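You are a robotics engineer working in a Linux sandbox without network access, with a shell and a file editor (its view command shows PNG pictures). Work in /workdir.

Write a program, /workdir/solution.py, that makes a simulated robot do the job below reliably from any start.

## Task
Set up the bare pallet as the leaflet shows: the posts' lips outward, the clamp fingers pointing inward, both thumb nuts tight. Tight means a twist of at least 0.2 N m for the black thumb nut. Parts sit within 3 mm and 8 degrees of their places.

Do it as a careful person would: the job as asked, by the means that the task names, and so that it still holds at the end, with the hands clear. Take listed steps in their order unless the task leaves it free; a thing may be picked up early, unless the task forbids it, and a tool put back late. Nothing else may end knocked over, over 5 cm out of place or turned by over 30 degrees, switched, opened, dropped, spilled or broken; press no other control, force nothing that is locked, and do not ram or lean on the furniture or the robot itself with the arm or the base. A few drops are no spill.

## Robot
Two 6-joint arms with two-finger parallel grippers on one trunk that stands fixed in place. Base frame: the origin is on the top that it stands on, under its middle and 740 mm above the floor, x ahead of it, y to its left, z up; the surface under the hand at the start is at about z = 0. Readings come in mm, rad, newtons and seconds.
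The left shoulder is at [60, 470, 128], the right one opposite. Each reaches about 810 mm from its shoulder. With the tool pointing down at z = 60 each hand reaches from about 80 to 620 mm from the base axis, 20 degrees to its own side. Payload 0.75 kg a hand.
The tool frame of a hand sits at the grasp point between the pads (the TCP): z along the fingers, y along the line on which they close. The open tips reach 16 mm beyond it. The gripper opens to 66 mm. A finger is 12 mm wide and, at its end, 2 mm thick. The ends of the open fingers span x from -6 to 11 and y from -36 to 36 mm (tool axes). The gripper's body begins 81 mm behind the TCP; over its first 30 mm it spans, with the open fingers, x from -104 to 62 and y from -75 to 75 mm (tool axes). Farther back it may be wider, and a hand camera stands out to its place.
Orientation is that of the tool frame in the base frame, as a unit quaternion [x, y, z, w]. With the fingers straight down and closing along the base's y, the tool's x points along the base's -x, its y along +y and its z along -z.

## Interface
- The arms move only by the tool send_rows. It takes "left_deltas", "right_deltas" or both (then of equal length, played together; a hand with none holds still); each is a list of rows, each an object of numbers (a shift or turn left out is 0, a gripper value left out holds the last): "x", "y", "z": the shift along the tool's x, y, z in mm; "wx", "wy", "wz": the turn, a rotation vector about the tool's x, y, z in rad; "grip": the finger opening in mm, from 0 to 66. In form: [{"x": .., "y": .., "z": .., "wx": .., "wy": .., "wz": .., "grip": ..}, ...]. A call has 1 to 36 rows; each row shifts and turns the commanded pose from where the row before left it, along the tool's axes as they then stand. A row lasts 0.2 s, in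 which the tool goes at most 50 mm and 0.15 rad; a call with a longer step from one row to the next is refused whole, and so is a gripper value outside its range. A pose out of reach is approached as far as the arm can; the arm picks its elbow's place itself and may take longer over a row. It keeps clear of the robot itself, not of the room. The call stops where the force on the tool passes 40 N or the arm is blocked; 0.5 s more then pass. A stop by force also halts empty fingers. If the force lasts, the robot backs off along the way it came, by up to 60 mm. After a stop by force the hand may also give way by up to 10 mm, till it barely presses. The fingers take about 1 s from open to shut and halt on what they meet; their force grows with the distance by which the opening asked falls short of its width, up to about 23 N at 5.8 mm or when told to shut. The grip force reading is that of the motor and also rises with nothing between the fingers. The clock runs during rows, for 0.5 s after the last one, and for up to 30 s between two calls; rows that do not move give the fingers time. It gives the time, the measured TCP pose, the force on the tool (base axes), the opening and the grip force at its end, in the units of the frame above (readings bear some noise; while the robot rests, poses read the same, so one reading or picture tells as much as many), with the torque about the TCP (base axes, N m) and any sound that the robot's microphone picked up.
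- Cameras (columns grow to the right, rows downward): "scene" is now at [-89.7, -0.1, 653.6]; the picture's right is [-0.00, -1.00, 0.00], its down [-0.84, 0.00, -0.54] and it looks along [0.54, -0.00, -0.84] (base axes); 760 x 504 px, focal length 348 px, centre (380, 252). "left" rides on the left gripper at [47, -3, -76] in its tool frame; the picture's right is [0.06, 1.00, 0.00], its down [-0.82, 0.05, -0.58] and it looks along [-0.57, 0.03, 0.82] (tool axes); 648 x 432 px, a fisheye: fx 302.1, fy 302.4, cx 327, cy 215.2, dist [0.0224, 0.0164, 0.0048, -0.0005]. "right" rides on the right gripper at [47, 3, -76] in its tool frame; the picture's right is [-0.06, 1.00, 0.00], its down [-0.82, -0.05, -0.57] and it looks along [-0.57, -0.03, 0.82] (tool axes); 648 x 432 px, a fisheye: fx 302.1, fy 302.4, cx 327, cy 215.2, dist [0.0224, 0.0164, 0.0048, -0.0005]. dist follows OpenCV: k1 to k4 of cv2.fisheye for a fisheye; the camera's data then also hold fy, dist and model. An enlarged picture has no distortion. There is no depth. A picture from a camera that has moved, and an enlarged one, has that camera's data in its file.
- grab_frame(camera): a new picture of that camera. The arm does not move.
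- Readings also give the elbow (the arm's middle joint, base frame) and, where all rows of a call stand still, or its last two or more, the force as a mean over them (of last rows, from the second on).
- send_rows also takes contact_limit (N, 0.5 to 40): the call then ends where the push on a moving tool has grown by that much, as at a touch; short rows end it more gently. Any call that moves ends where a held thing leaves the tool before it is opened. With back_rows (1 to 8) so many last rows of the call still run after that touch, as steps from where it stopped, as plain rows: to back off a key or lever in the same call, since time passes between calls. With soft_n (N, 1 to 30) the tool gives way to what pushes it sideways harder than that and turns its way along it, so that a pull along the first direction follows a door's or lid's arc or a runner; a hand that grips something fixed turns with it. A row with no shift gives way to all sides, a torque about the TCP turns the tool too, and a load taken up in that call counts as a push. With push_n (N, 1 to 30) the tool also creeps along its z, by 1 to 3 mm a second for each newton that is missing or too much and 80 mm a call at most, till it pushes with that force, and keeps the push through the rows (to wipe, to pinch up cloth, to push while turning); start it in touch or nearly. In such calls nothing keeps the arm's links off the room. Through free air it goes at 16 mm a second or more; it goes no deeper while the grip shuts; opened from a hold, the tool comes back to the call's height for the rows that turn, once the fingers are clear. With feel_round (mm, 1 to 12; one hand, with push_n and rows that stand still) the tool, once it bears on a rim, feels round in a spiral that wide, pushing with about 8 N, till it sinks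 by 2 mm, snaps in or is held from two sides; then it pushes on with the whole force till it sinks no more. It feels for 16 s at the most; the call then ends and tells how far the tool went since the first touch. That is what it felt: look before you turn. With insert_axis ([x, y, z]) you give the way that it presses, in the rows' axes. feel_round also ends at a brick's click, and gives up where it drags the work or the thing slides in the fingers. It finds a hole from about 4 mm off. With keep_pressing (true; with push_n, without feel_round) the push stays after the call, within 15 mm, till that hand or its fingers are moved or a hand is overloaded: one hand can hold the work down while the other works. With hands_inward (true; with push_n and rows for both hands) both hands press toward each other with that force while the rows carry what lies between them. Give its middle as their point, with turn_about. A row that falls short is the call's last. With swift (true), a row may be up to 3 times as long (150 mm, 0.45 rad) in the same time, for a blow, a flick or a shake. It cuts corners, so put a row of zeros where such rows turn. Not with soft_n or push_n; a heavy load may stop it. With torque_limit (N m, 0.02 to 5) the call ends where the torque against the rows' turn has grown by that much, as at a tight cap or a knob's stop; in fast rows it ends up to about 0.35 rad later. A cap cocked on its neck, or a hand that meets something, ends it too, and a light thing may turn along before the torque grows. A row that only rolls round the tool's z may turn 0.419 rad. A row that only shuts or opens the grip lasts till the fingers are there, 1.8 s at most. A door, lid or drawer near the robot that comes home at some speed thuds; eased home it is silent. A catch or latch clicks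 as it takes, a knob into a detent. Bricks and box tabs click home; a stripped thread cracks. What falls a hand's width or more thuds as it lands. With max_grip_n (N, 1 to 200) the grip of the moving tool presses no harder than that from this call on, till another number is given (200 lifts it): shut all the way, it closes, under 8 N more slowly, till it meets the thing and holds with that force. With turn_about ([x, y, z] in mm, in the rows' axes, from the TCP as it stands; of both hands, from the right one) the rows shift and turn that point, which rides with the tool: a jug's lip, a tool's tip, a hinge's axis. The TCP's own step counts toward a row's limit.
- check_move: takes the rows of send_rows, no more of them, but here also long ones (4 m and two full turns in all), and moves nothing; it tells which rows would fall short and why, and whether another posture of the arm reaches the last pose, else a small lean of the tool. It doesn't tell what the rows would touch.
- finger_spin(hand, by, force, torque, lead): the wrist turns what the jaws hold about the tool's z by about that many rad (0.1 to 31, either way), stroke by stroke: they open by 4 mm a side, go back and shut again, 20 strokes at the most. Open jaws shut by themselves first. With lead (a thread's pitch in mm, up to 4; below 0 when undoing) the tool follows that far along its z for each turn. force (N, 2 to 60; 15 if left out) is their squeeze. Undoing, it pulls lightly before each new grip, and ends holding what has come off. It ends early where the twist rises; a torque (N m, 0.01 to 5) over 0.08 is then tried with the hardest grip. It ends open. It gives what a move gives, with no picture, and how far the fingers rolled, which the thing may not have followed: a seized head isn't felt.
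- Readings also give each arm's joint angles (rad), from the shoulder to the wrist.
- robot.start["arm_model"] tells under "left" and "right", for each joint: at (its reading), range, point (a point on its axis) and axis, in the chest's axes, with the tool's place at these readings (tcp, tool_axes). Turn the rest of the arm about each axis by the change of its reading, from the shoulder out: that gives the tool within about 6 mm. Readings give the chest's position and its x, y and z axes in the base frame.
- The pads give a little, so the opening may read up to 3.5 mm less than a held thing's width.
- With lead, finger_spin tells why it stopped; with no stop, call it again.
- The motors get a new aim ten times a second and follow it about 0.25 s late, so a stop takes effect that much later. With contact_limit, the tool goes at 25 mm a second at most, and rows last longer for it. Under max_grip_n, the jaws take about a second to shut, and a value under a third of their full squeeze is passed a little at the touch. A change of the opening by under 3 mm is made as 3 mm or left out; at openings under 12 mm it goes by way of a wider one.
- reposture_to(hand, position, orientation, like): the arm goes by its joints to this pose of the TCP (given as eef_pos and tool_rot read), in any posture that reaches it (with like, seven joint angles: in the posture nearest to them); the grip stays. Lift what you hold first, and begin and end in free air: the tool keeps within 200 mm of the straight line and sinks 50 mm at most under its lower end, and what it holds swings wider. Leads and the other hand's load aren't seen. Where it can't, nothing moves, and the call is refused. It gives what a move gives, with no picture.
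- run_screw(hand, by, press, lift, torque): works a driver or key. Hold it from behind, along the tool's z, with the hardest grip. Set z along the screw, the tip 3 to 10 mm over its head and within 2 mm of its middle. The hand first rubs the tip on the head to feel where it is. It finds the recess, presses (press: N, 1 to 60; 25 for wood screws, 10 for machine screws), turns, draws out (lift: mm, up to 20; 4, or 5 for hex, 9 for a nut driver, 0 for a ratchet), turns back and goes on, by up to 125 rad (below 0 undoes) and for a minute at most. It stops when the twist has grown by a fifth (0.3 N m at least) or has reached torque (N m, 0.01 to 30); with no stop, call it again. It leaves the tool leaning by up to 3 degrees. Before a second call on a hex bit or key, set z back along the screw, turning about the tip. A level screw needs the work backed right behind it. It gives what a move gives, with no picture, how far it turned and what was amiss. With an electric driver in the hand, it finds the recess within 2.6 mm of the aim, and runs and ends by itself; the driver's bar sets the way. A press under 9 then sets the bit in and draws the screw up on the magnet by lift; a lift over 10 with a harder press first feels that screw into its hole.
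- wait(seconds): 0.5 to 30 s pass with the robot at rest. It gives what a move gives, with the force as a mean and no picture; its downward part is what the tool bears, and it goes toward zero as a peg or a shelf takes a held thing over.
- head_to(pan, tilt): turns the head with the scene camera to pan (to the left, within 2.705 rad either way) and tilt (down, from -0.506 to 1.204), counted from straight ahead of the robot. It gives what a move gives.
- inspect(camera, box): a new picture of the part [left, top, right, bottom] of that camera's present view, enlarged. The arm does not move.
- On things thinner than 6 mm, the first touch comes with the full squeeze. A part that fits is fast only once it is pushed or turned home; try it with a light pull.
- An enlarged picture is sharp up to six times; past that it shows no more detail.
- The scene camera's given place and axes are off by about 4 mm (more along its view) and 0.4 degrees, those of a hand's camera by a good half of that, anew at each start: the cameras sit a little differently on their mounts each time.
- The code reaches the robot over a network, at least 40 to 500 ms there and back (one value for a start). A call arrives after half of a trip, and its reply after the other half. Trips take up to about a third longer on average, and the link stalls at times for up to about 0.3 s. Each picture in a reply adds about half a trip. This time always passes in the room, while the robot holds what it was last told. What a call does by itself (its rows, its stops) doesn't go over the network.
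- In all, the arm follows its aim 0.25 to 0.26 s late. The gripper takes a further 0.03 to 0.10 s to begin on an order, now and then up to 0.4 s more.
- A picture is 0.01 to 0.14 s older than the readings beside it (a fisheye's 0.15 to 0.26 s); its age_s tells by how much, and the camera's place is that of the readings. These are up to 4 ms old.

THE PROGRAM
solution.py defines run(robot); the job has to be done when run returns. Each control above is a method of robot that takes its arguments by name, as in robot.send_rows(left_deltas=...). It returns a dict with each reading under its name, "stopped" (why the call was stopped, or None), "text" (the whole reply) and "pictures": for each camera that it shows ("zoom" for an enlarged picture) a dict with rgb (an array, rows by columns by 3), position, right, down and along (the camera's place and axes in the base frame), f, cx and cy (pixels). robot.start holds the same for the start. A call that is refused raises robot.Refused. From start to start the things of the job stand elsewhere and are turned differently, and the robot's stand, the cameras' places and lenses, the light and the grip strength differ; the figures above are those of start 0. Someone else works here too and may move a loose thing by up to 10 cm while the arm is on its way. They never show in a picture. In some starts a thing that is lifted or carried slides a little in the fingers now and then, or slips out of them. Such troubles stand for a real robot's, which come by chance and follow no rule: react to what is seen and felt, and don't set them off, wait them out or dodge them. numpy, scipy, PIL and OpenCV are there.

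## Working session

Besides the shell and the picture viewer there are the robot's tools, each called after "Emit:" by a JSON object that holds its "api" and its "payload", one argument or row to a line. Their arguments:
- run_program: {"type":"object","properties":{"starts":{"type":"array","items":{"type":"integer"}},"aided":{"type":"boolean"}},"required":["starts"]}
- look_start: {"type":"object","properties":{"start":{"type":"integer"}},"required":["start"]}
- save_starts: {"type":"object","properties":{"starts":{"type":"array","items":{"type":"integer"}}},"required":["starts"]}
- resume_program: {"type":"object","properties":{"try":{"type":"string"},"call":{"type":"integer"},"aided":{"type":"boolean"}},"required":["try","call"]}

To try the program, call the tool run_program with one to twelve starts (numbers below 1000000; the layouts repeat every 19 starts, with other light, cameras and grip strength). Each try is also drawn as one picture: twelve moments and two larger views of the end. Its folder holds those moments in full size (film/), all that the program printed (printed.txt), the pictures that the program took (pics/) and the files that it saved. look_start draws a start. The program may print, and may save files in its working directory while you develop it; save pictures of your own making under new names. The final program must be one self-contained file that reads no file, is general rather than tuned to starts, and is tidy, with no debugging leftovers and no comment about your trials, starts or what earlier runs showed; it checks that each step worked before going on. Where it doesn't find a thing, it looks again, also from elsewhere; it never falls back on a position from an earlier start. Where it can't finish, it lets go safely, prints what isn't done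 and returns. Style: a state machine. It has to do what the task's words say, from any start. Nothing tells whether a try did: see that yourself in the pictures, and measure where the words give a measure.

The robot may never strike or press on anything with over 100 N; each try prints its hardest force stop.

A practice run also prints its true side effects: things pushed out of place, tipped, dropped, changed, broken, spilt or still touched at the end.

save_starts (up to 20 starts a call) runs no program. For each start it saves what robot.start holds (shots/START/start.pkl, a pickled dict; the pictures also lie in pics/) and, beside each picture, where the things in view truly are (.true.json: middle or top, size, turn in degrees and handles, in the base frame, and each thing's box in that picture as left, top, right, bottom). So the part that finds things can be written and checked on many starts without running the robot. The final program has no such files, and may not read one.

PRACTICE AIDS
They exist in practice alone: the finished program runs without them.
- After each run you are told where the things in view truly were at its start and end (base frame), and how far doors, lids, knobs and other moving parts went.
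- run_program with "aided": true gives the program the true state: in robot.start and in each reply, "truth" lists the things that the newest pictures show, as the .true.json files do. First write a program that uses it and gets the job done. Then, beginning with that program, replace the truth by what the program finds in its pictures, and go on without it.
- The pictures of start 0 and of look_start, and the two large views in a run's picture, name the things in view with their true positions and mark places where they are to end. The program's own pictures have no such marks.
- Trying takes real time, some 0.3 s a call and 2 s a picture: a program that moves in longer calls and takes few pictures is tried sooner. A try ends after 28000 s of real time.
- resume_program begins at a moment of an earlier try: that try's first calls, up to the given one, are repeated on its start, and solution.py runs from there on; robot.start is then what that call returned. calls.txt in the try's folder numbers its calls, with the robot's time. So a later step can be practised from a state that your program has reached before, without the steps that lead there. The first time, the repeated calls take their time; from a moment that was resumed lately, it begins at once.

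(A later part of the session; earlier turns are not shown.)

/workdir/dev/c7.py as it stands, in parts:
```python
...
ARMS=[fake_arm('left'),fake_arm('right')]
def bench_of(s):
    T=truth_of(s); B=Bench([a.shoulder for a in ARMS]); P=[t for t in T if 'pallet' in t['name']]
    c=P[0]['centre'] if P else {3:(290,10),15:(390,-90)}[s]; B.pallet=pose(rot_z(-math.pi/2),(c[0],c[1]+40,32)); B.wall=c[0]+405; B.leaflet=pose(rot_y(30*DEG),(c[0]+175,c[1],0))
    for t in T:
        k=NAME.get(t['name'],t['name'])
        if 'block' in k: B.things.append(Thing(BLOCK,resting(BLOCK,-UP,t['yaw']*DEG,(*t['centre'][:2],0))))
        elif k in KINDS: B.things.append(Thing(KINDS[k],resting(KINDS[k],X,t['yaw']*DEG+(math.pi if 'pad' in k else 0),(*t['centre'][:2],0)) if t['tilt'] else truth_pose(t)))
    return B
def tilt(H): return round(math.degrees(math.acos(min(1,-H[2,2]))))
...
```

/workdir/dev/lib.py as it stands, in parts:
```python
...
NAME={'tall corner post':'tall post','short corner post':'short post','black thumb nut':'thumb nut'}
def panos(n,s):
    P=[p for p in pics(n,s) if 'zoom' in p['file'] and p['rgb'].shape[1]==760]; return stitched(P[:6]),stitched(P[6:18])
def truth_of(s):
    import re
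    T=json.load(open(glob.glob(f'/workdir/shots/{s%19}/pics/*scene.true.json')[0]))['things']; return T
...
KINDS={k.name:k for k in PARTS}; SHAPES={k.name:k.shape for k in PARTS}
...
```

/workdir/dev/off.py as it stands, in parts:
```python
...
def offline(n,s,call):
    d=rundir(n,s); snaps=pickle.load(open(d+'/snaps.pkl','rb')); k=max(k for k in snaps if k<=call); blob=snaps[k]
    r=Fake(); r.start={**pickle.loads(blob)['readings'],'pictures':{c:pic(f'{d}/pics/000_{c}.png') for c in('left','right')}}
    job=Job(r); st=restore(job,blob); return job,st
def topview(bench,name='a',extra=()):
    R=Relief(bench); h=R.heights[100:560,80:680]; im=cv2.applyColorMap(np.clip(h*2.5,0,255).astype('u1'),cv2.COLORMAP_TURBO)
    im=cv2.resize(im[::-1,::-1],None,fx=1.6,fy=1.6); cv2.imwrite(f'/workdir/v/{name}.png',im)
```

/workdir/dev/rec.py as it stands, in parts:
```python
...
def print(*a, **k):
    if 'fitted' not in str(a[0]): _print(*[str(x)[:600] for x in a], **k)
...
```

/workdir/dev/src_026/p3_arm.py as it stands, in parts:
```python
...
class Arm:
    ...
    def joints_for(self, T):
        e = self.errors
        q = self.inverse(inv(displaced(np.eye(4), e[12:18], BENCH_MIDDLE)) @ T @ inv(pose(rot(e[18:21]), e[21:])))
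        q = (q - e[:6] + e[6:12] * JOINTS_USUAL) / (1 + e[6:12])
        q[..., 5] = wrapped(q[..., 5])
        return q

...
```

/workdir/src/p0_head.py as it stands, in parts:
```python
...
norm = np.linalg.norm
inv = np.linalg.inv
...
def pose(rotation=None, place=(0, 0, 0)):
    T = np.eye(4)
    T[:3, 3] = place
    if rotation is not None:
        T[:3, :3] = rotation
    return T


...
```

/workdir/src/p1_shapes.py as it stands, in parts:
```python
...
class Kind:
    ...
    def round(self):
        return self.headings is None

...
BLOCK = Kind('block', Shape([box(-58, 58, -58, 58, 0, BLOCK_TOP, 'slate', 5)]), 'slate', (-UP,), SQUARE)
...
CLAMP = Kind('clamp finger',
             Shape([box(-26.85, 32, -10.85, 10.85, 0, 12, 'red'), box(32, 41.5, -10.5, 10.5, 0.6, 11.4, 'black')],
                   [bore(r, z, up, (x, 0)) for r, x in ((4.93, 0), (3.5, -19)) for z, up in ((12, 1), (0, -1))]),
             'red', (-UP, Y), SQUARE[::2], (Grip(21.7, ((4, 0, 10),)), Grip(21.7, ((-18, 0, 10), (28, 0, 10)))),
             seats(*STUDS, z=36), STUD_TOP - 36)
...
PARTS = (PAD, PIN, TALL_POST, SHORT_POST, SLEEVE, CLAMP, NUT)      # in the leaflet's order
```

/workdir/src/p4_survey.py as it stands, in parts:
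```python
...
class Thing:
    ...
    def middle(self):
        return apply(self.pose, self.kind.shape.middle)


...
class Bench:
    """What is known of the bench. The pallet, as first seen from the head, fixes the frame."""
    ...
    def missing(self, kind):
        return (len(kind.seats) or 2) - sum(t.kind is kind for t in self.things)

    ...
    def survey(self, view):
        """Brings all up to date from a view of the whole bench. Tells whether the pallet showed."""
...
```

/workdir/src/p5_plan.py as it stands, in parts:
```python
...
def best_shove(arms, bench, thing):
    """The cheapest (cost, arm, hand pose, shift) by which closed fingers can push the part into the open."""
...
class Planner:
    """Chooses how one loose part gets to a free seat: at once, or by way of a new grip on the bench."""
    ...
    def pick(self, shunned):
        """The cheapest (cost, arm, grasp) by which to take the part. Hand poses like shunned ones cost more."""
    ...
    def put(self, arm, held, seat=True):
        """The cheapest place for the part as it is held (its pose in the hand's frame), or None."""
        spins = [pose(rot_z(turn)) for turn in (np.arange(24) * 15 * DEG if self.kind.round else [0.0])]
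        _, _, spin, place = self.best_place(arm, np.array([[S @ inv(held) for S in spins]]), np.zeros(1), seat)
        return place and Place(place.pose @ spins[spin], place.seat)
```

```bash
cd /workdir; sed -n 300,600p src/p6_job.py
```

```text
            thing.pose, off = T, (inv(arm.pose) @ T @ self.grasp)[:3, 3]
            trace('off', off)  #DBG
            if (abs(off) < [2.0, 2.0, 2.5]).all():
                return State.GRIP
            arm.glide(T @ self.grasp, dither=2)
        if norm(off) > 5:
            raise Trouble('the hand does not come to rest at the part')
        return State.GRIP

    def grip(self):
        arm, thing = self.arm, self.thing
        off = (inv(arm.pose) @ thing.pose @ self.grasp)[:3, 3]
        arm.set_grip(0)
        trace('grip', arm.opening, arm.reading('finger_force'))  #DBG
        if not -4.5 < arm.opening - self.planner.grip.width < 3:
            raise Trouble(f'the fingers did not close on the {thing.kind.name}')
        thing.held = pose(None, off * [1, 0, 1]) @ inv(self.grasp)
        arm.glide(lifted(arm.pose, RISE), 7)
        self.fumbles = self.retries = 0
        self.sight_held(6)
        return State.CARRY

    def carry(self):
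        arm, kind = self.arm, self.thing.kind
        self.place = self.planner.put(arm, self.held, seat=self.fumbles < 2) or Place(self.thing.pose)
        hand = self.place.pose @ inv(self.held)
        trace('place', self.place.pose[:3, 3], self.place.seat is not None, 'tilt %.0f' % (math.acos(min(1, -hand[2, 2])) / DEG), arm.joints_for(hand))  #DBG
        if self.place.seat is None:
            self.travel(arm, lifted(hand, 30), dither=2)
            return State.SET_DOWN
        self.travel(arm, arm.raised(hand, STUD_TOP + 30 - self.place.seat[2, 3] * 0.8))
        self.sight_held(6)
        self.sight_pallet()
        arm.glide(lifted(self.place.pose, kind.entry + LOOK_HEIGHT) @ inv(self.held), 15, dither=2)
        return State.ALIGN

    def set_down(self):
        """Stands the part on the bench, for a new grip."""
        arm, thing, goal = self.arm, self.thing, self.place.pose
        with contextlib.suppress(Unseen):
            self.sight_held(6)
        arm.lower(lifted(goal, 9) @ inv(self.held), 20)
        arm.press_down(12, 3)
        with contextlib.suppress(Unseen):
            self.sight_held(3)
        T = arm.pose @ self.held
        trace('down', d6(goal, T), arm.reading('contact_force'))  #DBG
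        if T[2, 3] > goal[2, 3] + 6 + 2 * self.fumbles:
            raise Trouble(f'the {thing.kind.name} does not reach the bench')
        thing.pose = pose(goal[:3, :3], np.r_[T[:2, 3], goal[2, 3]])
        self.let_go()
        self.shunned[thing.kind].clear()
        self.setbacks[thing.kind] += 1
        return State.SURVEY

    # ---- fitting it

    def align(self):
        """Brings the part to rest just over its hole or stud."""
        arm, kind = self.arm, self.thing.kind
        goal, lag = lifted(self.place.pose, kind.entry + 5), 0.0
        self.sight_pallet()
        for attempt in range(5):
            wanted = arm.lower(goal @ inv(self.held), LOOK_HEIGHT - 5, lag)
            self.sight_held(3)
            self.sight_pallet()
            lag += wanted - arm.joints
            aside, _, angle = misfit(kind, arm.pose @ self.held, goal)
            trace('align', d6(goal, arm.pose @ self.held), '%.1f %.1f' % (aside, angle / DEG), lag * 1000)  #DBG
            if aside < 0.9 + 0.3 * attempt and angle < (1.5 + 0.4 * attempt) * DEG:
                return State.INSERT
        raise Trouble(f'the {kind.name} does not line up with its seat')

    def insert(self):
        """Presses the part home. Where it meets a rim, the hand feels round for the way in."""
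        arm, kind = self.arm, self.thing.kind
        home = THREAD_LENGTH if kind is NUT else 0.0
        for force, search in ((6, {}), (8, {'feel_round': 3}), (11, {'feel_round': 4})):
            reply = arm.press_down(round(kind.entry / 3) + 8, force, **search)
            self.sight_held(4)
            _, height, _ = misfit(kind, arm.pose @ self.held, self.place.pose)
            trace('insert', force, d6(self.place.pose, arm.pose @ self.held), arm.reading('contact_force'), reply['stopped'] and reply['stopped'][28:70], text=reply['text'])  #DBG
            if height < home + 2.2:
                return State.RELEASE
            self.sight_pallet()
            if misfit(kind, arm.pose @ self.held, self.place.pose)[0] > 3 and self.retries < 2:
                self.retries += 1
                arm.glide(lifted(self.place.pose, kind.entry + LOOK_HEIGHT) @ inv(self.held), 8, dither=2)
                return State.ALIGN
        raise Trouble(f'the {kind.name} does not go home')

    def release(self):
        """Lets go, and checks from above that the part sits in its seat."""
        thing = self.thing
        thing.pose = lifted(self.place.pose, THREAD_LENGTH if thing.kind is NUT else 0.0)
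        thing.seat = self.place.seat
        self.let_go(dither=1)
        self.check_seat()
        print(f'{thing.kind.name} fitted')
        self.shunned[thing.kind].clear()
        return State.REACH_NUT if thing.kind is NUT else State.SURVEY

    def check_seat(self):
        """Looks at the present part from the hand. If it does not sit in its seat, it counts as loose again."""
        thing = self.thing
        self.sight_pallet()
        T = self.sight(self.picture_of(thing.pose, 4), [thing.pose], spread([1 * DEG, 1 * DEG, 2 * DEG], [0.5, 0.5, 4]), 4)
        aside, height, angle = (np.inf,) * 3 if T is None else misfit(thing.kind, T, thing.pose)
        trace('seated', '%.1f %.1f %.1f' % (aside, height, angle / DEG))  #DBG
        if aside > 2.5 or height > 2.2 or angle > 6 * DEG:
            thing.pose, thing.seat, thing.tight = thing.pose if T is None else T, None, False
            raise Trouble(f'the {thing.kind.name} does not sit in its seat')

    # ---- the thumb nuts

    def nut_hand(self, arm):
        """The hand's pose round the nut, with the wrist's last axis as upright as the reach allows, and its cost."""
        centre = apply(self.thing.pose, UP * NUT_GRIP_HEIGHT)
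        heading = math.atan2(*(centre - arm.shoulder)[1::-1])
        leans = np.arange(0, 25, 0.5)
        hands = np.array([pointing_down(centre, heading, lean * DEG) @ pose(None, (0, 0, 5 - TIP)) for lean in leans])
        costs = 0.7 * leans + strain(arm.joints_for(hands)) + 0.3 * (arm is not self.arm)
        return hands[costs.argmin()], costs.min()

    def reach_nut(self):
        """Puts the open fingers round the nut."""
        self.arm = arm = min(self.rig.arms, key=lambda arm: self.nut_hand(arm)[1])
        hand, cost = self.nut_hand(arm)
        if not np.isfinite(cost):
            raise Trouble('no hand reaches the thumb nut')
        trace('nut', arm.name, hand[:3, 3], 'lean %.1f' % (math.acos(min(1, -hand[2, 2])) / DEG))  #DBG
        self.park(but=arm)
        self.travel(arm, arm.raised(hand, 30), NUT_OPENING, dither=2)
        self.sight_pallet()
        self.grasp = inv(self.thing.pose) @ hand
        self.centre_on_nut()
        return State.RUN_DOWN

    def off_nut(self):
        return self.arm.pose[:3, 3] - (self.thing.pose @ self.grasp)[:3, 3]

    def thread_left(self):
        return self.thing.pose[2, 3] - (self.bench.pallet @ self.thing.seat)[2, 3]

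    def centre_on_nut(self):
        for attempt in range(6):
            self.arm.glide(self.thing.pose @ self.grasp, 8, dither=2)
            self.sight_pallet()
            off = self.off_nut()
            trace('centre', off)  #DBG
            if norm(off[:2]) < 1.2 + 0.3 * attempt and abs(off[2]) < 2.0 + 0.2 * attempt:
                return
        raise Trouble('the hand does not come to rest at the thumb nut')

    def roll_to(self, angle, step):
        """Rolls the wrist to that angle from its middle, clockwise as seen from the arm. Tells whether it got there."""
        return not self.arm.roll(angle + self.arm.side * self.arm.joints[5], step, torque_limit=SNUG)['stopped']

    def run_down(self):
        """Spins the nut down its stud, stroke by stroke, till it meets the clamp finger."""
        arm, thing = self.arm, self.thing
        for _ in range(14):
            free = self.roll_to(-STROKE, 0.4)
            if free:
                arm.set_grip(0)
                if abs(arm.opening - NUT.grips[0].width) > 5:
                    raise Trouble('the fingers did not close on the thumb nut')
                free = self.roll_to(STROKE, 0.3)
                thing.pose = lifted(thing.pose, -min(THREAD_PITCH * STROKE / math.pi, self.thread_left()))
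            trace('stroke', self.off_nut(), '%.2f' % arm.joints[5], arm.reading('wrist_torque'), arm.reading('contact_force'), arm.opening, free)  #DBG
            if free:
                arm.set_grip(NUT_OPENING)
            else:
                self.clear_of_nut()
            off = self.off_nut()
            if not free or norm(off[:2]) > 2.0 or not -1.8 - self.thread_left() / 2 < off[2] < 3.0:
                self.roll_to(0, 0.4)
                self.centre_on_nut()
            if not free and self.sight_nut() < 1.5:
                return State.TIGHTEN
        raise Trouble('the thumb nut does not run down')

    def clear_of_nut(self):
        """Opens the fingers while the hand rises, for after a stop the arm would sag onto the clamp finger."""
        self.arm.glide(lifted(self.arm.pose, 12), 3, grip=NUT_OPENING)

    def sight_nut(self):
        """Measures how far the nut has still to run down."""
        thing = self.thing
        T = self.sight(self.picture_of(thing.pose, 6), [thing.pose], spread(1 * DEG, [0.5, 0.5, 5]), 6)
        if T is None:
            raise Trouble('the thumb nut does not show on its stud')
        thing.pose = lifted(thing.pose, max(T[2, 3] - thing.pose[2, 3], -self.thread_left()))
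        trace('nut height', '%.1f' % self.thread_left())  #DBG
        return self.thread_left()

    def twist(self):
        """Rolls on by a small step; returns the torque against it."""
        if self.arm.roll(0.04, 0.025)['stopped']:
            raise Trouble('the wrist was stopped')
        return -np.dot(self.arm.reading('wrist_torque'), self.arm.pose[:3, 2])

    def tighten(self):
        """Turns the nut on in small steps till it resists with the torque wanted."""
        arm = self.arm
        if not self.roll_to(-0.6, 0.3):
            raise Trouble('the wrist was stopped')
        friction = np.mean([self.twist() for _ in range(6)][1:])
        arm.set_grip(0)
        torques = [0.0]
        while len(torques) < 40 and torques[-1] < TIGHT and not max(torques) > max(TIGHT_ENOUGH, torques[-1] + 0.12):
            torques.append(self.twist() - friction)
        trace('tighten', '%.2f' % friction, np.array(torques), arm.opening, arm.reading('finger_force'), self.off_nut())  #DBG
        on_nut_alone = self.off_nut()[2] > -5
        arm.relax()
        self.clear_of_nut()
        arm.glide(arm.raised(arm.pose, 20), 8)
        self.thing.tight = on_nut_alone and np.sort(torques)[-2:].mean() > TIGHT_ENOUGH
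        if not self.thing.tight:
            raise Trouble('the thumb nut is not tight yet')
        print(f'thumb nut tightened to {max(torques):.2f} N m')
        return State.SURVEY

    # ---- the end, and troubles

    def verify(self):
        """Checks the parts that no nut holds once more: from the head, and from a hand where that leaves a doubt."""
        view = self.rig.panorama()
        self.bench.survey(view)
        for self.thing in [thing for thing in self.bench.things if thing.kind in (PAD, PIN, TALL_POST, SHORT_POST)]:
            trace('verify', self.thing.kind.name, '%.2f' % self.bench.presence(view, self.thing))  #DBG
            if self.bench.presence(view, self.thing) < 0.4:
                self.arm = arm = min(self.rig.arms, key=lambda arm: norm(arm.shoulder - self.thing.middle))
                self.park(but=arm)
                outward = self.thing.middle - apply(self.bench.pallet, PALLET.middle)
                hand = pointing_down(self.thing.middle, math.atan2(-outward[1], -outward[0]))
                self.travel(arm, arm.raised(hand, 75), WIDE_OPEN)
                self.check_seat()
        self.park()
        return State.DONE

    def recover(self):
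        """Gets the hand clear, with the part if that is still in it."""
        arm, thing = self.arm, self.thing
        arm.relax()
        self.fumbles += 1
        if self.held is not None and self.has_lost_grip():
            thing.held = None
            self.bench.things.remove(thing)
        if self.held is None and 3 < arm.opening < 33:          # the fingers may be shut on something
            arm.set_grip(arm.opening + 12)
        lowest = arm.pose[2, 3] - TIP if self.held is None else apply(arm.pose @ self.held, thing.kind.shape.corners)[:, 2].min()
        rise = PALLET_TOP + STUD_TOP + 10 - lowest
        if rise > 0:
            arm.glide(lifted(arm.pose, min(rise, RISE + 15)), 8)
        return State.SURVEY if len(self.calibrated) == 2 else State.PREPARE

    def give_up(self):
        """Puts down what the hand holds, and parks the arms."""
        if self.held is not None and not self.has_lost_grip():
            self.place = self.planner.put(self.arm, self.held, seat=False) or Place(self.thing.pose)
            self.travel(self.arm, lifted(self.place.pose, 30) @ inv(self.held))
            self.arm.press_down(20, 3)
            self.let_go()
        self.park()
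        return State.DONE


def run(robot):
    Job(robot).run()
```

```bash
cd /workdir/dev; cat mk.sh; echo ----; cat rec.py; echo ----; cat drop.py; echo ----; cat lib.py; echo ----; cat off.py; echo ----; cat c6.py; echo ----; cat c7.py
```

```text
#!/bin/bash
# mk.sh file... : library + given dev files -> solution.py
cd /workdir/dev; cat ../src/p[0-9]*.py "$@" > ../solution.py; python3 -m py_compile ../solution.py && wc -l ../solution.py; rm -rf ../__pycache__
----

# ---- recorder (development only)
import pickle, time, traceback, os, glob, resource
np.set_printoptions(precision=1, suppress=True, linewidth=200)
LOG, REPLIES, SNAPS, STATE = [], [], {}, dict(n=0, t=0.0, truth=None, t0=time.time())
ALL_KINDS = {k.name: k for k in (BLOCK, *PARTS)}
def d6(A, B):
    t = twist_between(A, B, A[:3, 3]); return np.r_[t[3:], t[:3] / DEG]
def seat_no(kind, seat): return None if seat is None else [s is seat for s in kind.seats].index(True)
def snapshot(job, state):
    b, arms = job.bench, job.rig.arms
    return pickle.dumps(dict(state=state.name, arms=[{k: getattr(a, k) for k in ('errors', 'doubt', 'joints', 'aim', 'mount', 'read_mount', 'settled')} for a in arms],
        readings={k: v for k, v in job.rig.readings.items() if k not in ('pictures', 'truth')},
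        bench={k: getattr(b, k) for k in ('pallet', 'head_camera', 'leaflet', 'wall', 'sides')}, refuted=[(t.kind.name, t.pose) for t in b.refuted],
        things=[(t.kind.name, t.pose, seat_no(t.kind, t.seat), t.held, t.tight) for t in b.things], calibrated=[arms.index(a) for a in job.calibrated],
        setbacks={k and k.name: v for k, v in job.setbacks.items()}, shunned={k.name: [(arms.index(a), h) for a, h in v] for k, v in job.shunned.items()},
        arm=arms.index(job.arm), thing=b.things.index(job.thing) if job.thing in b.things else None, grasp=job.grasp, gap=job.planner and job.planner.gap, grip=job.planner and job.planner.kind.grips.index(job.planner.grip),
        place=job.place and (job.place.pose, [(k.name, seat_no(k, job.place.seat)) for k in PARTS if any(s is job.place.seat for s in k.seats)])))
def restore(job, blob):
    s = pickle.loads(blob); b, arms = job.bench, job.rig.arms
    for a, d in zip(arms, s['arms']): vars(a).update(d)
    vars(b).update(s['bench']); b.refuted = [Thing(ALL_KINDS[k], p) for k, p in s['refuted'] if p.ndim == 2]
    b.things = [Thing(ALL_KINDS[k], T, None if i is None else ALL_KINDS[k].seats[i], h, t) for k, T, i, h, t in s['things']]
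    job.calibrated = [arms[i] for i in s['calibrated']]; job.arm = arms[s['arm']]; job.grasp = s['grasp']
    for k, v in s['shunned'].items(): job.shunned[ALL_KINDS[k]] = [(arms[i], h) for i, h in v]
    if s['thing'] is not None:
        job.thing = b.things[s['thing']]
        if s['gap']: job.planner = Planner(arms, b, job.thing, job.thing.kind.grips[min(s.get('grip') or 0, len(job.thing.kind.grips) - 1)], s['gap'])
    if s['place']: job.place = Place(s['place'][0], *[ALL_KINDS[k].seats[i] for k, i in s['place'][1]])
    return State[s['state']]
def trace(*words, view=None, others=(), job=None, **extra):
    with np.printoptions(precision=2 if words[0] in ('tighten', 'stroke', 'place') else 1):
        line = '%d %.0f %s' % (STATE['n'], STATE['t'], ' '.join(str(w) for w in words).replace('np.float64', ''))
    with open('trace.txt', 'a') as f: f.write(line + '\n')
    if job is not None:
        SNAPS.setdefault(STATE['n'], snapshot(*job)); WATCH(*job)
    if view is not None:
        extra['view'] = dict(rgb=cv2.imencode('.jpg', np.asarray(view.rgb, np.uint8), [1, 92])[1], pose=view.pose, read=view.read, focal=view.focal, centre=view.centre, bend=view.bend)
        names = {id(k.shape): k.name for k in (BLOCK, *PARTS)}
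        extra['others'] = [(names.get(id(s), 'pallet'), T) for s, T in others]
        extra['blockers'] = [(s.solids[3].corners[4:, 1].max() * -2, T) for s, T in view.blockers]
    with open('log.pkl', 'ab') as f: pickle.dump(dict(line=line, tag=words[0], n=STATE['n'], truth=STATE['truth'], **extra), f)
class Recorder:
    def __init__(self, robot): self.robot, self.start, self.Refused = robot, robot.start, robot.Refused
    def __getattr__(self, name):
        def call(**k):
            STATE['n'] += 1
            try: r = getattr(self.robot, name)(**k)
            except self.Refused as e: REPLIES.append((name, k, str(e))); raise
            STATE['t'] = r.get('time_s', STATE['t']); STATE['truth'] = r.get('truth') or STATE['truth']
            REPLIES.append((name, k, {a: ({c: {x: y for x, y in p.items() if x != 'rgb'} for c, p in b.items()} if a == 'pictures' else b) for a, b in r.items() if a != 'truth'}))
            snd = [l for l in r['text'].split('\n') if 'sound' in l or 'heard' in l or 'microph' in l]
            if snd: trace('SOUND', snd)
            return r
        return call
HOOK = lambda job: None
WATCH = lambda job, state: None
RESUME = None
class Enough(BaseException): pass
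def HALT(e): trace('EXC', traceback.format_exc()[-900:]); print(traceback.format_exc()[-600:])
_print = print
def print(*a, **k):
    if 'fitted' not in str(a[0]): _print(*[str(x)[:600] for x in a], **k)
def run(robot):
    try:
        rec, state = Recorder(robot), State.PREPARE
        if RESUME:
            blob = pickle.load(open(f'/workdir/runs/{RESUME[0]}/snaps.pkl', 'rb'))[RESUME[1]]
            rec.start = {**pickle.loads(blob)['readings'], **robot.start}; STATE['n'] = RESUME[1]
            import json
            rec.start['pictures'] = {c: {**json.load(open(f'/workdir/runs/{RESUME[0]}/pics/000_{c}.json')), 'rgb': np.zeros((432, 648, 3), np.uint8)} for c in ('left', 'right')}
        job = Job(rec)
        if RESUME: state = restore(job, blob)
        job.run(HOOK(job) or state)
    except Enough: pass
    except Exception: print(traceback.format_exc()[-600:])
    finally:
        print('real %.0f cpu %.0f mem %.0f' % (time.time() - STATE['t0'], time.process_time(), resource.getrusage(0).ru_maxrss / 1024))
        pickle.dump(SNAPS, open('snaps.pkl', 'wb'))
        pickle.dump(({a: b for a, b in robot.start.items() if a != 'pictures'}, REPLIES), open('replies.pkl', 'wb'))
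----

# ---- stress test (development only): lets go of parts on the way
import random
RND = random.Random(int(os.getcwd().split('start')[-1]) + 1000)
DROP = dict(armed=None, count=collections.Counter(), chance=0.45)
def WATCH(job, state):
    DROP['armed'] = None
    if state is State.CARRY and DROP['count'][job.thing.kind] < 2 and RND.random() < DROP['chance']:
        DROP['armed'] = job
_get = Recorder.__getattr__
def _getattr(self, name):
    call = _get(self, name)
    def wrapped_call(**k):
        job = DROP['armed']
        if job is None or name != 'send_rows': return call(**k)
        key = job.arm.name + '_deltas'
        rows = k[key]; DROP['armed'] = None; DROP['count'][job.thing.kind] += 1
        i = RND.randrange(1, max(2, len(rows) - 3))
        rows = [dict(r) for r in rows[:i + 3]]; rows[min(i, len(rows) - 1)]['grip'] = job.thing.kind.width + 14.0
        call(**{key: rows})
        r = dict(call(**{key: [{'grip': 0.0}]}))
        trace('DROP', job.thing.kind.name, i, r[job.arm.name + '_eef_pos'])
        r['stopped'] = 'the held thing left the tool'
        return r
    return wrapped_call
Recorder.__getattr__ = _getattr
----
import glob as _g
for _f in sorted(_g.glob('/workdir/src/p[0-9]*.py')): exec(compile(open(_f).read(),_f,'exec'),globals())
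import sys; sys.path.insert(0,"/workdir/dev"); from u import *
np.set_printoptions(precision=2, suppress=True, linewidth=170)
def overlay(view,items,scale=3,pad=12,crop=True,others=(),gain=1.0,size=None):
    E=[(visible_edges(s,T,view,others),T) for s,T in items]; P=[view.project(apply(T,e.points)) if len(e) else np.zeros((0,2)) for e,T in E]
    A=np.vstack(P)
    lo,hi=np.zeros(2,int),view.size
    if crop and len(A): lo=np.maximum(A.min(0)-pad,0).astype(int); hi=np.minimum(A.max(0)+pad,view.size).astype(int)
    if size: scale=size/max(hi-lo)
    im=cv2.resize(np.clip(view.rgb[lo[1]:hi[1],lo[0]:hi[0]]*gain,0,255).astype('u1'),None,fx=scale,fy=scale,interpolation=cv2.INTER_CUBIC)
    for (e,T),p in zip(E,P):
        for q,f in zip((p-lo+.5)*scale-.5,e.faint): cv2.circle(im,(int(q[0]*16),int(q[1]*16)),14,(0,255,255) if f else (255,0,255),-1,cv2.LINE_AA,4)
    return im

def mkview(d):
    p=dict(rgb=d['rgb'],right=d['read'][:3,0],down=d['read'][:3,1],along=d['read'][:3,2],position=d['read'][:3,3],f=d['focal'][0],fy=d['focal'][1],cx=d['centre'][0]+.5,cy=d['centre'][1]+.5)
    if d['bend'] is not None: p['dist']=d['bend']
    v=View(p); v.pose=d['pose']; return v
import json,os,time
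def pics(n,s):
    out=[]
    for f in sorted(glob.glob(f'/workdir/runs/{n:03d}_start{s}/pics/*.png')):
        d=json.load(open(f[:-4]+'.json')); d['rgb']=cv2.imread(f)[...,::-1].copy(); d['file']=f; out.append(d)
    return out
NAME={'tall corner post':'tall post','short corner post':'short post','black thumb nut':'thumb nut'}
def panos(n,s):
    P=[p for p in pics(n,s) if 'zoom' in p['file'] and p['rgb'].shape[1]==760]; return stitched(P[:6]),stitched(P[6:18])
def truth_of(s):
    import re
    T=json.load(open(glob.glob(f'/workdir/shots/{s%19}/pics/*scene.true.json')[0]))['things']; return T
def truth_pose(t):
    k=NAME.get(t['name'],t['name']); sh=SHAPES[k]; R=rot_z((t['yaw']+(180 if 'post' in k else 270 if 'finger' in k else 0))*DEG)
    return pose(R,np.array(t['centre'])-R@sh.middle)
KINDS={k.name:k for k in PARTS}; SHAPES={k.name:k.shape for k in PARTS}
def trace(*a,**k): pass
def d6(A, B):
    t = twist_between(A, B, A[:3, 3]); return np.r_[t[3:], t[:3] / DEG]
SHAPES.update(pallet=PALLET, block=BLOCK.shape)
def rundir(n,s=None): return glob.glob(f'/workdir/runs/{n:03d}_start{s if s is not None else "*"}')[0]
def log(n,s=None):
    f=open(rundir(n,s)+'/log.pkl','rb'); L=[]
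    while True:
        try: x=pickle.load(f)
        except EOFError: return L
        L+= x if isinstance(x,list) else [x]
def entry_view(e):
    d=dict(e['view']); d['rgb']=cv2.imdecode(d['rgb'],1); v=mkview(d)
    v.blockers=[(fingers(abs(o)),T) for o,T in e['blockers']]
    return v,[(SHAPES[n],T) for n,T in e['others']]
def show(L,ns,name='a',size=400,cols=4,tags=('sight',),crop=False):
    ims=[]
    for e in L:
        if e['n'] in ns and 'view' in e and e['tag'] in tags:
            v,o=entry_view(e); im=overlay(v,[(SHAPES[e['shape']],e['T'])],others=o,crop=crop,size=size)
            cv2.putText(im,str(e['n']),(4,16),0,.6,(255,255,0),2); ims.append(im)
    mont(ims,cols,name)
def pic(f):
    d=json.load(open(f[:-4]+'.json')); d['rgb']=cv2.imread(f)[...,::-1].copy(); return d
def true_of(e,off):
    m=apply(e['T'],SHAPES[e['shape']].middle)-off
    c=[t for t in e['truth'] or [] if NAME.get(t['name'],t['name'])==e['shape']]
    if not c: return None
    t=min(c,key=lambda t:norm(t['centre']-m)); return t if norm(t['centre']-m)<25 else None
def frame_off(L):
    e=[e for e in L if e['tag']=='cal'][0]; p=[t for x in L for t in x['truth'] or [] if 'pallet' in t['name']][0]
    return (apply(e['T'],PALLET.middle)-p['centre'])*[1,1,0]
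----
exec(open('/workdir/dev/lib.py').read())
_r=open('/workdir/dev/rec.py').read(); exec(_r[_r.index('ALL_KINDS ='):_r.index('def trace')])
class Fake:
    Refused=Exception
def offline(n,s,call):
    d=rundir(n,s); snaps=pickle.load(open(d+'/snaps.pkl','rb')); k=max(k for k in snaps if k<=call); blob=snaps[k]
    r=Fake(); r.start={**pickle.loads(blob)['readings'],'pictures':{c:pic(f'{d}/pics/000_{c}.png') for c in('left','right')}}
    job=Job(r); st=restore(job,blob); return job,st
def topview(bench,name='a',extra=()):
    R=Relief(bench); h=R.heights[100:560,80:680]; im=cv2.applyColorMap(np.clip(h*2.5,0,255).astype('u1'),cv2.COLORMAP_TURBO)
    im=cv2.resize(im[::-1,::-1],None,fx=1.6,fy=1.6); cv2.imwrite(f'/workdir/v/{name}.png',im)
----
import lib,sys
from lib import *
def draw(v,B,extra=()):
    im=np.clip(v.image,0,255).astype('u1').copy()
    for sh,T in B.others()+B.robot+[(LEAFLET,B.leaflet)]*(B.leaflet is not None):
        e=sh.edges(apply(inv(T),v.eye))
        for p in v.project(apply(T,e.points)): 
            if abs(p).max()<5000: cv2.circle(im,(int(p[0]*16),int(p[1]*16)),14,(255,0,255),-1,cv2.LINE_AA,4)
    for p in v.project([[B.wall,y,0] for y in range(-600,600,20)]): cv2.circle(im,(int(p[0]),int(p[1])),2,(0,255,0),-1)
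    for px,m in extra: cv2.putText(im,'%.2f'%m,(int(px[0])+12,int(px[1])),0,.6,(255,255,0) if m>.5 else (0,255,255),2)
    return im
if __name__=='__main__':
  ims=[]
  for s in map(int,sys.argv[1:]):
    v,_=panos(19,s); B=Bench([(60,470,128),(60,-470,128)]); lib.DEBUG=[]
    t=time.time(); ok=B.survey(v); t=time.time()-t
    print('START',s,ok,'%.1fs'%t,len(lib.DEBUG),'seeds; wall',round(B.wall),'leaf',None if B.leaflet is None else B.leaflet[:2,3].round(),'missing',[k.name for k in (BLOCK,*PARTS) if B.missing(k)])
    T=truth_of(s); off=np.median([th.middle-min(T,key=lambda t:norm(np.array(t['centre'])-th.middle))['centre'] for th in B.things],0); n=0; ex=[]; errs=[]
    for px,fits in lib.DEBUG:
        if not fits: ex.append((px,0)); continue
        fits=sorted(fits,key=lambda f:-f[0]); m,th,f=fits[0]; ex.append((px,m))
        if th.kind is BLOCK and m>.6: continue
        tt=min(T,key=lambda t:norm(np.array(t['centre'])-th.middle)); d=th.middle-tt['centre']-off; k=NAME.get(tt['name'],tt['name'])
        dy=wrapped(math.atan2(th.pose[1,0],th.pose[0,0])-math.atan2(*truth_pose(tt)[1::-1,0]))/DEG if k in SHAPES and not th.kind.round and not tt['tilt'] else 0
        riv=[g for g in fits if g[1].kind is not th.kind or (norm(rotvec(g[1].pose[:3,:3].T@th.pose[:3,:3]))>.5 and not (th.kind.round and g[1].pose[:3,2]@th.pose[:3,2]>.9))]
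        good=k==th.kind.name and norm(d)<6 and abs(dy)<10 and (th.pose[2,2]>.9)==(not tt['tilt'])
        if good: errs.append(norm(d))
        if (not good and m>.4) or good and (m<.62 or (riv and riv[0][0]>m-.03)):
            n+=1
            if n<6: print('  ','ok ' if good else 'BAD',px,th.kind.name,'%.2f'%m,'%d/%d %d/%d'%(f.count,f.total,f.faint_count,f.faint_total),'up %.1f'%th.pose[2,2],k,d.round(),round(dy),'| rival','%s %.2f up %.1f'%(riv[0][1].kind.name,riv[0][0],riv[0][1].pose[2,2]) if riv else '')
    print('   off',off,'max err %.1f'%max(errs))
    ims.append(draw(v,B,ex))
  mont(ims[:4],min(2,len(ims)),'t0',1 if len(ims)==1 else .5)
----
import lib,sys
from lib import *
def fake_arm(name):
    a=Arm.__new__(Arm); a.name=name; a.side=1 if name=='left' else -1; a.shoulder=np.array([60,470*a.side,128.]); a.errors=np.zeros(24)
    a.mount=pose(np.array([[0,1,0],[-.82,0,-.58],[-.58,0,.82]]).T,(47,0,-76)); return a
ARMS=[fake_arm('left'),fake_arm('right')]
def bench_of(s):
    T=truth_of(s); B=Bench([a.shoulder for a in ARMS]); P=[t for t in T if 'pallet' in t['name']]
    c=P[0]['centre'] if P else {3:(290,10),15:(390,-90)}[s]; B.pallet=pose(rot_z(-math.pi/2),(c[0],c[1]+40,32)); B.wall=c[0]+405; B.leaflet=pose(rot_y(30*DEG),(c[0]+175,c[1],0))
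    for t in T:
        k=NAME.get(t['name'],t['name'])
        if 'block' in k: B.things.append(Thing(BLOCK,resting(BLOCK,-UP,t['yaw']*DEG,(*t['centre'][:2],0))))
        elif k in KINDS: B.things.append(Thing(KINDS[k],resting(KINDS[k],X,t['yaw']*DEG+(math.pi if 'pad' in k else 0),(*t['centre'][:2],0)) if t['tilt'] else truth_pose(t)))
    return B
def tilt(H): return round(math.degrees(math.acos(min(1,-H[2,2]))))
if __name__=='__main__':
  for s in map(int,sys.argv[1:]):
    B=bench_of(s); out=[]; t0=time.time()
    for k in PARTS:
        for it in range(6):
            loose=[t for t in B.things if t.kind is k and t.seat is None]
            if not loose: break
            opts=[(P.pick([]),P) for P in (Planner(ARMS,B,t,k.grips[0],11) for t in loose)]
            (c,arm,G),P=min(opts,key=lambda o:o[0][0]); th=P.thing
            if not np.isfinite(c): out.append(f'{k.name}:NONE@{th.middle[:2].round()}'); B.things.remove(th); continue
            pl=P.put(arm,inv(G)); out.append(f"{k.name.split()[-1][:3] if 'post' not in k.name else k.name[:2]}:{arm.name[0]}{tilt(th.pose@G)}>{tilt(pl.pose@G)}{'' if pl.seat is not None else 'S'}({c:.0f})"); th.pose,th.seat=pl.pose,pl.seat
    print(s,'%.0fs'%(time.time()-t0),' '.join(out))
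```

```bash
cd /workdir/dev; cat > i1.py <<'EOF'
import lib,sys
from lib import *
from c7 import *
for s in map(int,sys.argv[1:]):
    B=bench_of(s)
    for k in PARTS:
        for it in range(6):
            loose=[t for t in B.things if t.kind is k and t.seat is None]
            if not loose: break
            for grip,gap in itertools.product(k.grips,(11,5)):
                opts=[(P.pick([]),P) for P in (Planner(ARMS,B,t,grip,gap) for t in loose)]
                (c,arm,G),P=min(opts,key=lambda o:o[0][0]); th=P.thing
                if np.isfinite(c): break
            if not np.isfinite(c):
                c,arm,hand,shift=best_shove(ARMS,B,th)
                print(s,k.name,'NONE',th.middle, math.degrees(math.atan2(th.pose[1,0],th.pose[0,0])),'shove',c,arm and arm.name,hand,shift); B.things.remove(th); continue
            pl=P.put(arm,inv(G))
            if c>15 or grip is not k.grips[0] or gap!=11: print(s,k.name,th.middle,'yaw %.0f'%math.degrees(math.atan2(th.pose[1,0],th.pose[0,0])),arm.name,'cost %.0f'%c,grip.points,gap,tilt(th.pose@G),'seat' if pl.seat is not None else 'stage',arm.joints_for(th.pose@G), inv(G)[:3,3])
            th.pose,th.seat=pl.pose,pl.seat
EOF
time python3 i1.py 4 5; sed -i 's/job.thing.kind.width/job.planner.grip.width/' drop.py
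```

```text
4 clamp finger NONE [ 630. -155.    6.] -31.000000000000018 shove inf None None None
5 short post [516.  38.  28.] yaw 9 left cost 40 ((0, 0, 14),) 11 35 stage [ 0.92  0.9   0.89 -0.6   1.11  1.28] [12.03  0.   20.47]
real	0m10.477s
user	0m10.230s
sys	0m0.216s
```

```bash
cd /workdir/dev; ls ../runs | grep -E '^019' | tr '\n' ' '; cat > i2.py <<'EOF'
import lib,sys
from lib import *
for s in range(19):
    try: v,_=panos(19,s)
    except Exception as e: print(s,'no',e); continue
    B=Bench([(60,470,128),(60,-470,128)]); lib.DEBUG=[]
    t=time.time(); ok=B.survey(v); t=time.time()-t
    T=truth_of(s); off=np.median([th.middle-min(T,key=lambda t:norm(np.array(t['centre'])-th.middle))['centre'] for th in B.things],0)
    bad=[]
    for th in B.things:
        if th.kind is BLOCK: continue
        tt=min(T,key=lambda t:norm(np.array(t['centre'])-th.middle)); d=th.middle-tt['centre']-off; k=NAME.get(tt['name'],tt['name'])
        if k!=th.kind.name or norm(d)>6 or (th.pose[2,2]>.9)!=(not tt['tilt']): bad.append((th.kind.name,k,d.round(),round(th.pose[2,2],1)))
    print(s,ok,'%.1fs'%t,'wall',B.wall,'sides',B.sides,'missing',[k.name for k in (BLOCK,*PARTS) if B.missing(k)],bad)
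EOF
time python3 i2.py
```

```text
019_start19 019_start20 019_start21 019_start22 019_start23 019_start24 019_start25 019_start26 019_start27 019_start28 0 no list index out of range
1 no list index out of range
2 no list index out of range
3 no list index out of range
4 no list index out of range
5 no list index out of range
6 no list index out of range
7 no list index out of range
8 no list index out of range
9 no list index out of range
10 no list index out of range
11 no list index out of range
12 no list index out of range
13 no list index out of range
14 no list index out of range
15 no list index out of range
16 no list index out of range
17 no list index out of range
18 no list index out of range
real	0m0.672s
user	0m0.820s
sys	0m0.043s
```

```bash
cd /workdir/dev; sed -i 's/for s in range(19):/for s in range(19,29):/' i2.py; time python3 i2.py; grep -n -i -B2 -A12 "skew\|LENGTHWISE" src_026/p5_plan.py | head -80; grep -n -i "skew" src_026/p6_job.py
```

```text
19 True 15.7s wall 793.6286473867433 sides [np.float64(-635.0), np.float64(675.0)] missing [] []
20 True 10.9s wall 785.0809741539937 sides [np.float64(-640.0), np.float64(670.0)] missing [] []
21 True 16.9s wall 748.1930572926071 sides [np.float64(-730.0), np.float64(575.0)] missing [] []
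22 True 13.4s wall 700.6978201708339 sides [np.float64(-640.0), np.float64(670.0)] missing [] []
23 True 13.3s wall 800.3684128676161 sides [np.float64(-630.0), np.float64(680.0)] missing [] []
24 True 13.0s wall 794.3734617278058 sides [np.float64(-640.0), np.float64(670.0)] missing [] []
25 True 13.0s wall 750.807534820676 sides [np.float64(-680.0), np.float64(655.0)] missing [] []
26 True 13.3s wall 745.766990135876 sides [np.float64(-580.0), np.float64(730.0)] missing [] []
27 True 11.5s wall 793.3112653396603 sides [np.float64(-630.0), np.float64(680.0)] missing [] []
28 True 11.4s wall 811.1147497796151 sides [np.float64(-635.0), np.float64(670.0)] missing [] []
33-
34-
35:def is_skew(kind, grasp):
36-    """Whether the fingers close at an angle to the part's faces."""
37-    return not kind.round and abs(grasp[0, 1] * grasp[1, 1]) > 0.1
38-
39-
40-def end_on(grasp):
41-    """Up to 1 as the hand's camera looks along the part's axis, so that its length and lean hardly show."""
42-    return max(1 - angle_between(grasp[:3, :3] @ CAMERA_SIGHT, -UP) / (22 * DEG), 0)
43-
44-
45-@functools.lru_cache(maxsize=None)
46-def grasps_of(kind):
47-    """Hand poses in the kind's frame, and what each costs. Those in one row differ only by a spin of a round part."""
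--
53-                         for heading in kind.headings or np.arange(24) * 15 * DEG]
54-                rows += [hands] if kind.round else [[hand] for hand in hands]
55:            costs += [cost + 30 * is_skew(kind, row[0]) + 6 * end_on(row[0]) for row in rows[len(costs):]]
56-    return np.array(rows), np.array(costs)
57-
58-
59-class Relief:
60-    """The heights of all that stands on the bench, as a map."""
61-    CELL, CORNER, CELLS = 2.0, np.array([-260.0, -760.0]), (620, 760)
62-
63-    def __init__(self, bench, but=None):
64-        items = bench.fixtures() + bench.others(but)
65-        heights = np.zeros(self.CELLS, np.float32)
66-        for corners in sorted((apply(T, s.corners) for shape, T in items for s in shape.solids), key=lambda c: c[:, 2].max()):
67-            cells = np.rint((corners[:, :2] - self.CORNER)[:, ::-1] / self.CELL * 16).astype(np.int32)
286:        if is_skew(thing.kind, self.grasp):           # that has only turned the part to where a hand can take it
real	2m18.831s
user	2m17.682s
sys	0m1.960s
```

```bash
cd /workdir/runs; for d in 02[2356]_start*; do s=${d##*start}; echo -n "$d($((s%19))) "; done; echo; grep -E "plan clamp" 023_start42/trace.txt
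```

```text
022_start19(0) 022_start20(1) 022_start21(2) 022_start23(4) 022_start25(6) 022_start28(9) 023_start34(15) 023_start37(18) 023_start38(0) 023_start40(2) 023_start42(4) 023_start44(6) 025_start43(5) 025_start45(7) 025_start46(8) 025_start48(10) 025_start49(11) 025_start50(12) 026_start39(1) 026_start41(3) 026_start51(13) 026_start52(14) 026_start54(16) 026_start55(17) 
380 725 plan clamp finger [ 333.9 -395.3   -0.2] up 1.00 right cost 4.6 tilt 20 11
417 785 plan clamp finger [ 625.9 -154.6   -0. ] up 1.00 right cost 44.7 tilt 25 11
434 822 plan clamp finger [ 631.3 -155.2   -0. ] up 1.00 right cost 16.2 tilt 30 11
457 872 plan clamp finger [177.   95.6   0. ] up 1.00 left cost 1.1 tilt 15 11
```

```bash
cd /workdir/dev; cat > i3.py <<'EOF'
exec(open('/workdir/dev/off.py').read())
job,st=offline(23,42,417); B=job.bench; arms=job.rig.arms
topview(B)
loose=[t for t in B.things if t.kind is CLAMP and t.seat is None]
print([ (t.middle, math.degrees(math.atan2(t.pose[1,0],t.pose[0,0]))) for t in loose])
th=min(loose,key=lambda t:-t.middle[0])
for grip,gap in itertools.product(CLAMP.grips,(11,5)):
    P=Planner(arms,B,th,grip,gap); c,arm,G=P.pick([]); print(grip.points,gap,c,arm.name)
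print(best_shove(arms,B,th))
print(B.wall,B.leaflet)
EOF
python3 i3.py; sed -n 395,460p ../runs/023_start42/trace.txt | head -5; grep -E "^4(1[7-9]|2|3[0-9]) " ../runs/023_start42/trace.txt | cut -c1-170
```

```text
[(array([ 632.23, -158.34,    5.9 ]), -30.339220021574736)]
((4, 0, 10),) 11 47.89884085159995 right
((4, 0, 10),) 5 47.89884085159995 right
((-18, 0, 10), (28, 0, 10)) 11 45.23872417007169 right
((-18, 0, 10), (28, 0, 10)) 5 23.41413003516498 right
(np.float64(44.642285491029526), <__main__.Arm object at 0x7f196f56ca50>, array([[   0.97,   -0.  ,    0.26,  567.23],
       [  -0.  ,   -1.  ,   -0.  , -158.34],
       [   0.26,    0.  ,   -0.97,   18.09],
       [   0.  ,    0.  ,    0.  ,    1.  ]]), array([45.,  0.,  0.]))
801.4899363902084 [[  0.86  -0.05   0.5  563.43]
 [  0.05   1.     0.03 144.47]
 [ -0.5    0.     0.87   0.  ]
 [  0.     0.     0.     1.  ]]
457 872 == APPROACH left clamp finger
459 884 sight 0.91 [ 1.5  0.1  0.4  1.2 -0.1  0.1]
461 890 sight 0.88 [ 0.1 -0.2 -0.5 -0.6  0.1 -0.1]
461 890 off [ 1.2 -1.2  1.4]
461 890 == GRIP left clamp finger
417 785 survey True [391.5  46.2] -89.72 missing []
417 785 == PLAN right clamp finger
417 785 plan clamp finger [ 625.9 -154.6   -0. ] up 1.00 right cost 44.7 tilt 25 11
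417 785 == APPROACH right clamp finger
434 822 survey True [391.5  46.2] -89.72 missing []
434 822 == PLAN right clamp finger
434 822 plan clamp finger [ 631.3 -155.2   -0. ] up 1.00 right cost 16.2 tilt 30 11
434 822 == APPROACH right clamp finger
436 834 sight 0.85 [-0.7 -0.4  0.1 -0.1 -0.2  0.1]
438 839 sight 0.86 [ 0.2  0.1 -0.2 -0.2 -0.1 -0. ]
438 839 off [-1.7 -0.6 -0.1]
438 839 == GRIP right clamp finger
439 841 grip 21.0 32.0
```

View /workdir/v/a.png

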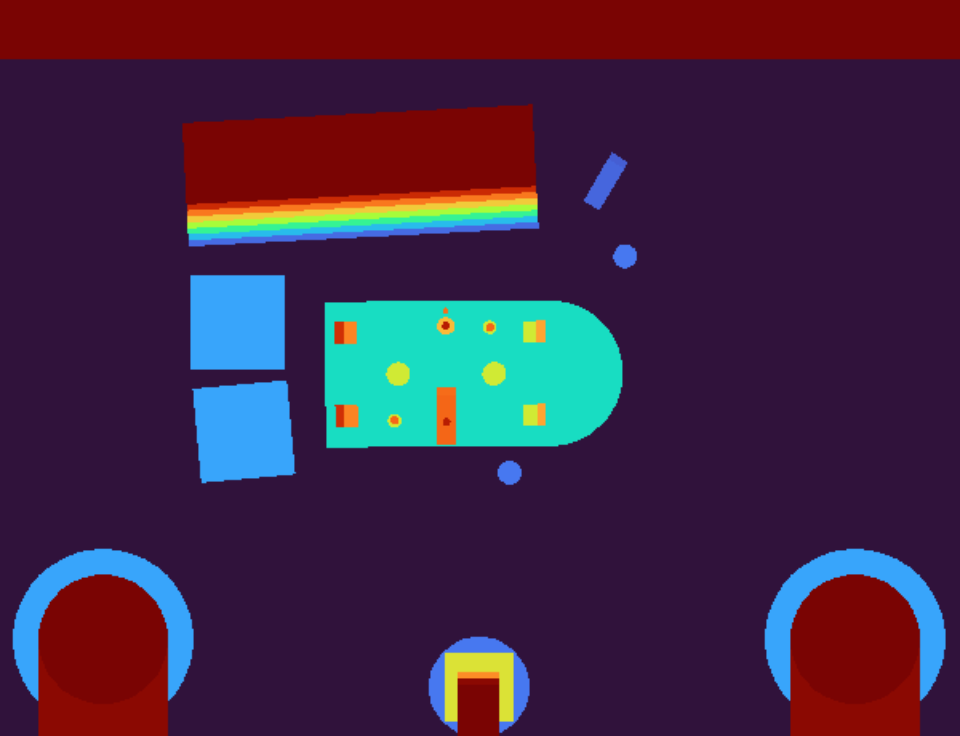

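```bash
cd /workdir/dev; cat > i4.py <<'EOF'
from lib import *
D=[]
im=np.full((700,1100,3),255,'u1')
for s in range(19):
    for t in truth_of(s):
        k=NAME.get(t['name'],t['name'])
        if k in KINDS:
            c=np.array(t['centre']); d=min(norm(c[:2]-[60,470]),norm(c[:2]-[60,-470])); D.append((round(d),s,k,c.round(),t['yaw'],t['tilt']))
            col={'clamp finger':(0,0,255),'tall post':(255,0,0),'short post':(0,160,0),'thumb nut':(0,0,0),'locating pin':(0,190,220)}.get(k,(150,150,150))
            cv2.circle(im,(int(550-c[1]),int(690-c[0])),4,col,-1)
for y in (470,-470):
    for r in (112,500,600,650): cv2.circle(im,(550-y,630),r,(200,200,200),1)
cv2.circle(im,(550,690),62,(200,200,200),1)
cv2.imwrite('/workdir/v/a.png',im)
for d in sorted(D,key=lambda d:-d[0])[:14]: print(d)
for d in sorted(D,key=lambda d:norm(d[3][:2]))[:6]: print(d)
for d in sorted(D,key=lambda d:d[0])[:4]: print(d)
print([d for d in D if d[5]])
EOF
python3 i4.py; sed -n 278,296p src_026/p6_job.py; grep -n "LENGTHWISE" src_026/*.py
```

```text
(654, 10, 'tall post', array([689., 291.,  37.]), 113.0, 0)
(654, 10, 'short post', array([525.,  10.,  28.]), -40.0, 0)
(651, 4, 'clamp finger', array([ 630., -155.,    6.]), 59.0, 0)
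(643, 9, 'short post', array([537.,  39.,  28.]), -117.0, 0)
(637, 18, 'tall post', array([522.,  31.,  37.]), 47.0, 0)
(633, 14, 'spacer sleeve', array([534., -50.,  18.]), 86.0, 0)
(628, 1, 'short post', array([530., -54.,  28.]), 73.0, 0)
(628, 5, 'short post', array([516.,  38.,  28.]), -171.0, 0)
(613, 7, 'thumb nut', array([478., -22.,   8.]), -33.0, 0)
(607, 15, 'short post', array([529., -84.,  28.]), -48.0, 0)
(605, 14, 'tall post', array([518.,  74.,  37.]), 153.0, 0)
(604, 2, 'short post', array([487., -43.,  28.]), -7.0, 0)
(594, 12, 'short post', array([520.,  94.,  28.]), 83.0, 0)
(588, 13, 'short post', array([608., 256.,  28.]), 40.0, 0)
(422, 3, 'rest pad', array([64., 48., 21.]), 178.0, 0)
(412, 6, 'spacer sleeve', array([ 66., -58.,  18.]), 56.0, 0)
(440, 2, 'tall post', array([91., 31., 37.]), -90.0, 0)
(404, 4, 'rest pad', array([100.,  68.,  21.]), 170.0, 0)
(397, 17, 'clamp finger', array([103., -75.,   6.]), 27.0, 0)
(474, 12, 'clamp finger', array([132.,  -2.,   6.]), -131.0, 0)
(141, 14, 'short post', array([103., 336.,  28.]), -68.0, 0)
(145, 10, 'short post', array([155., 360.,  28.]), 42.0, 0)
(149, 11, 'spacer sleeve', array([ 192., -401.,   18.]), -83.0, 0)
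(154, 10, 'clamp finger', array([ 134., -335.,    6.]), 14.0, 0)
[(338, 0, 'rest pad', array([175., 152.,  14.]), -9.0, 90), (466, 6, 'short post', array([508., 342.,  13.]), 115.0, 90)]
            raise Trouble('the hand does not come to rest at the part')
        return State.GRIP

    def grip(self):
        arm, thing = self.arm, self.thing
        off = (inv(arm.pose) @ thing.pose @ self.grasp)[:3, 3]
        arm.set_grip(0)
        trace('grip', arm.opening, arm.reading('finger_force'))  #DBG
        if is_skew(thing.kind, self.grasp):           # that has only turned the part to where a hand can take it
            self.let_go()
            self.bench.things.remove(thing)
            self.setbacks[thing.kind] += 1
            return State.SURVEY
        if not -5 < arm.opening - thing.kind.width < 3:
            raise Trouble(f'the fingers did not close on the {thing.kind.name}')
        thing.held = pose(None, off * [1, 0, 1]) @ inv(self.grasp)
        arm.glide(lifted(arm.pose, RISE), 7)
        self.fumbles = self.retries = 0
        self.sight_held(6)
src_026/p1_shapes.py:240:LENGTHWISE = tuple(np.radians([0, 180, -35, 35, 145, 215]))       # the skew ones serve to turn a part
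src_026/p1_shapes.py:261:             'red', (-UP, Y), LENGTHWISE, 21.7, ((4, 0, 10),), STUD_TOP - 36, seats(*STUDS, z=36))
```

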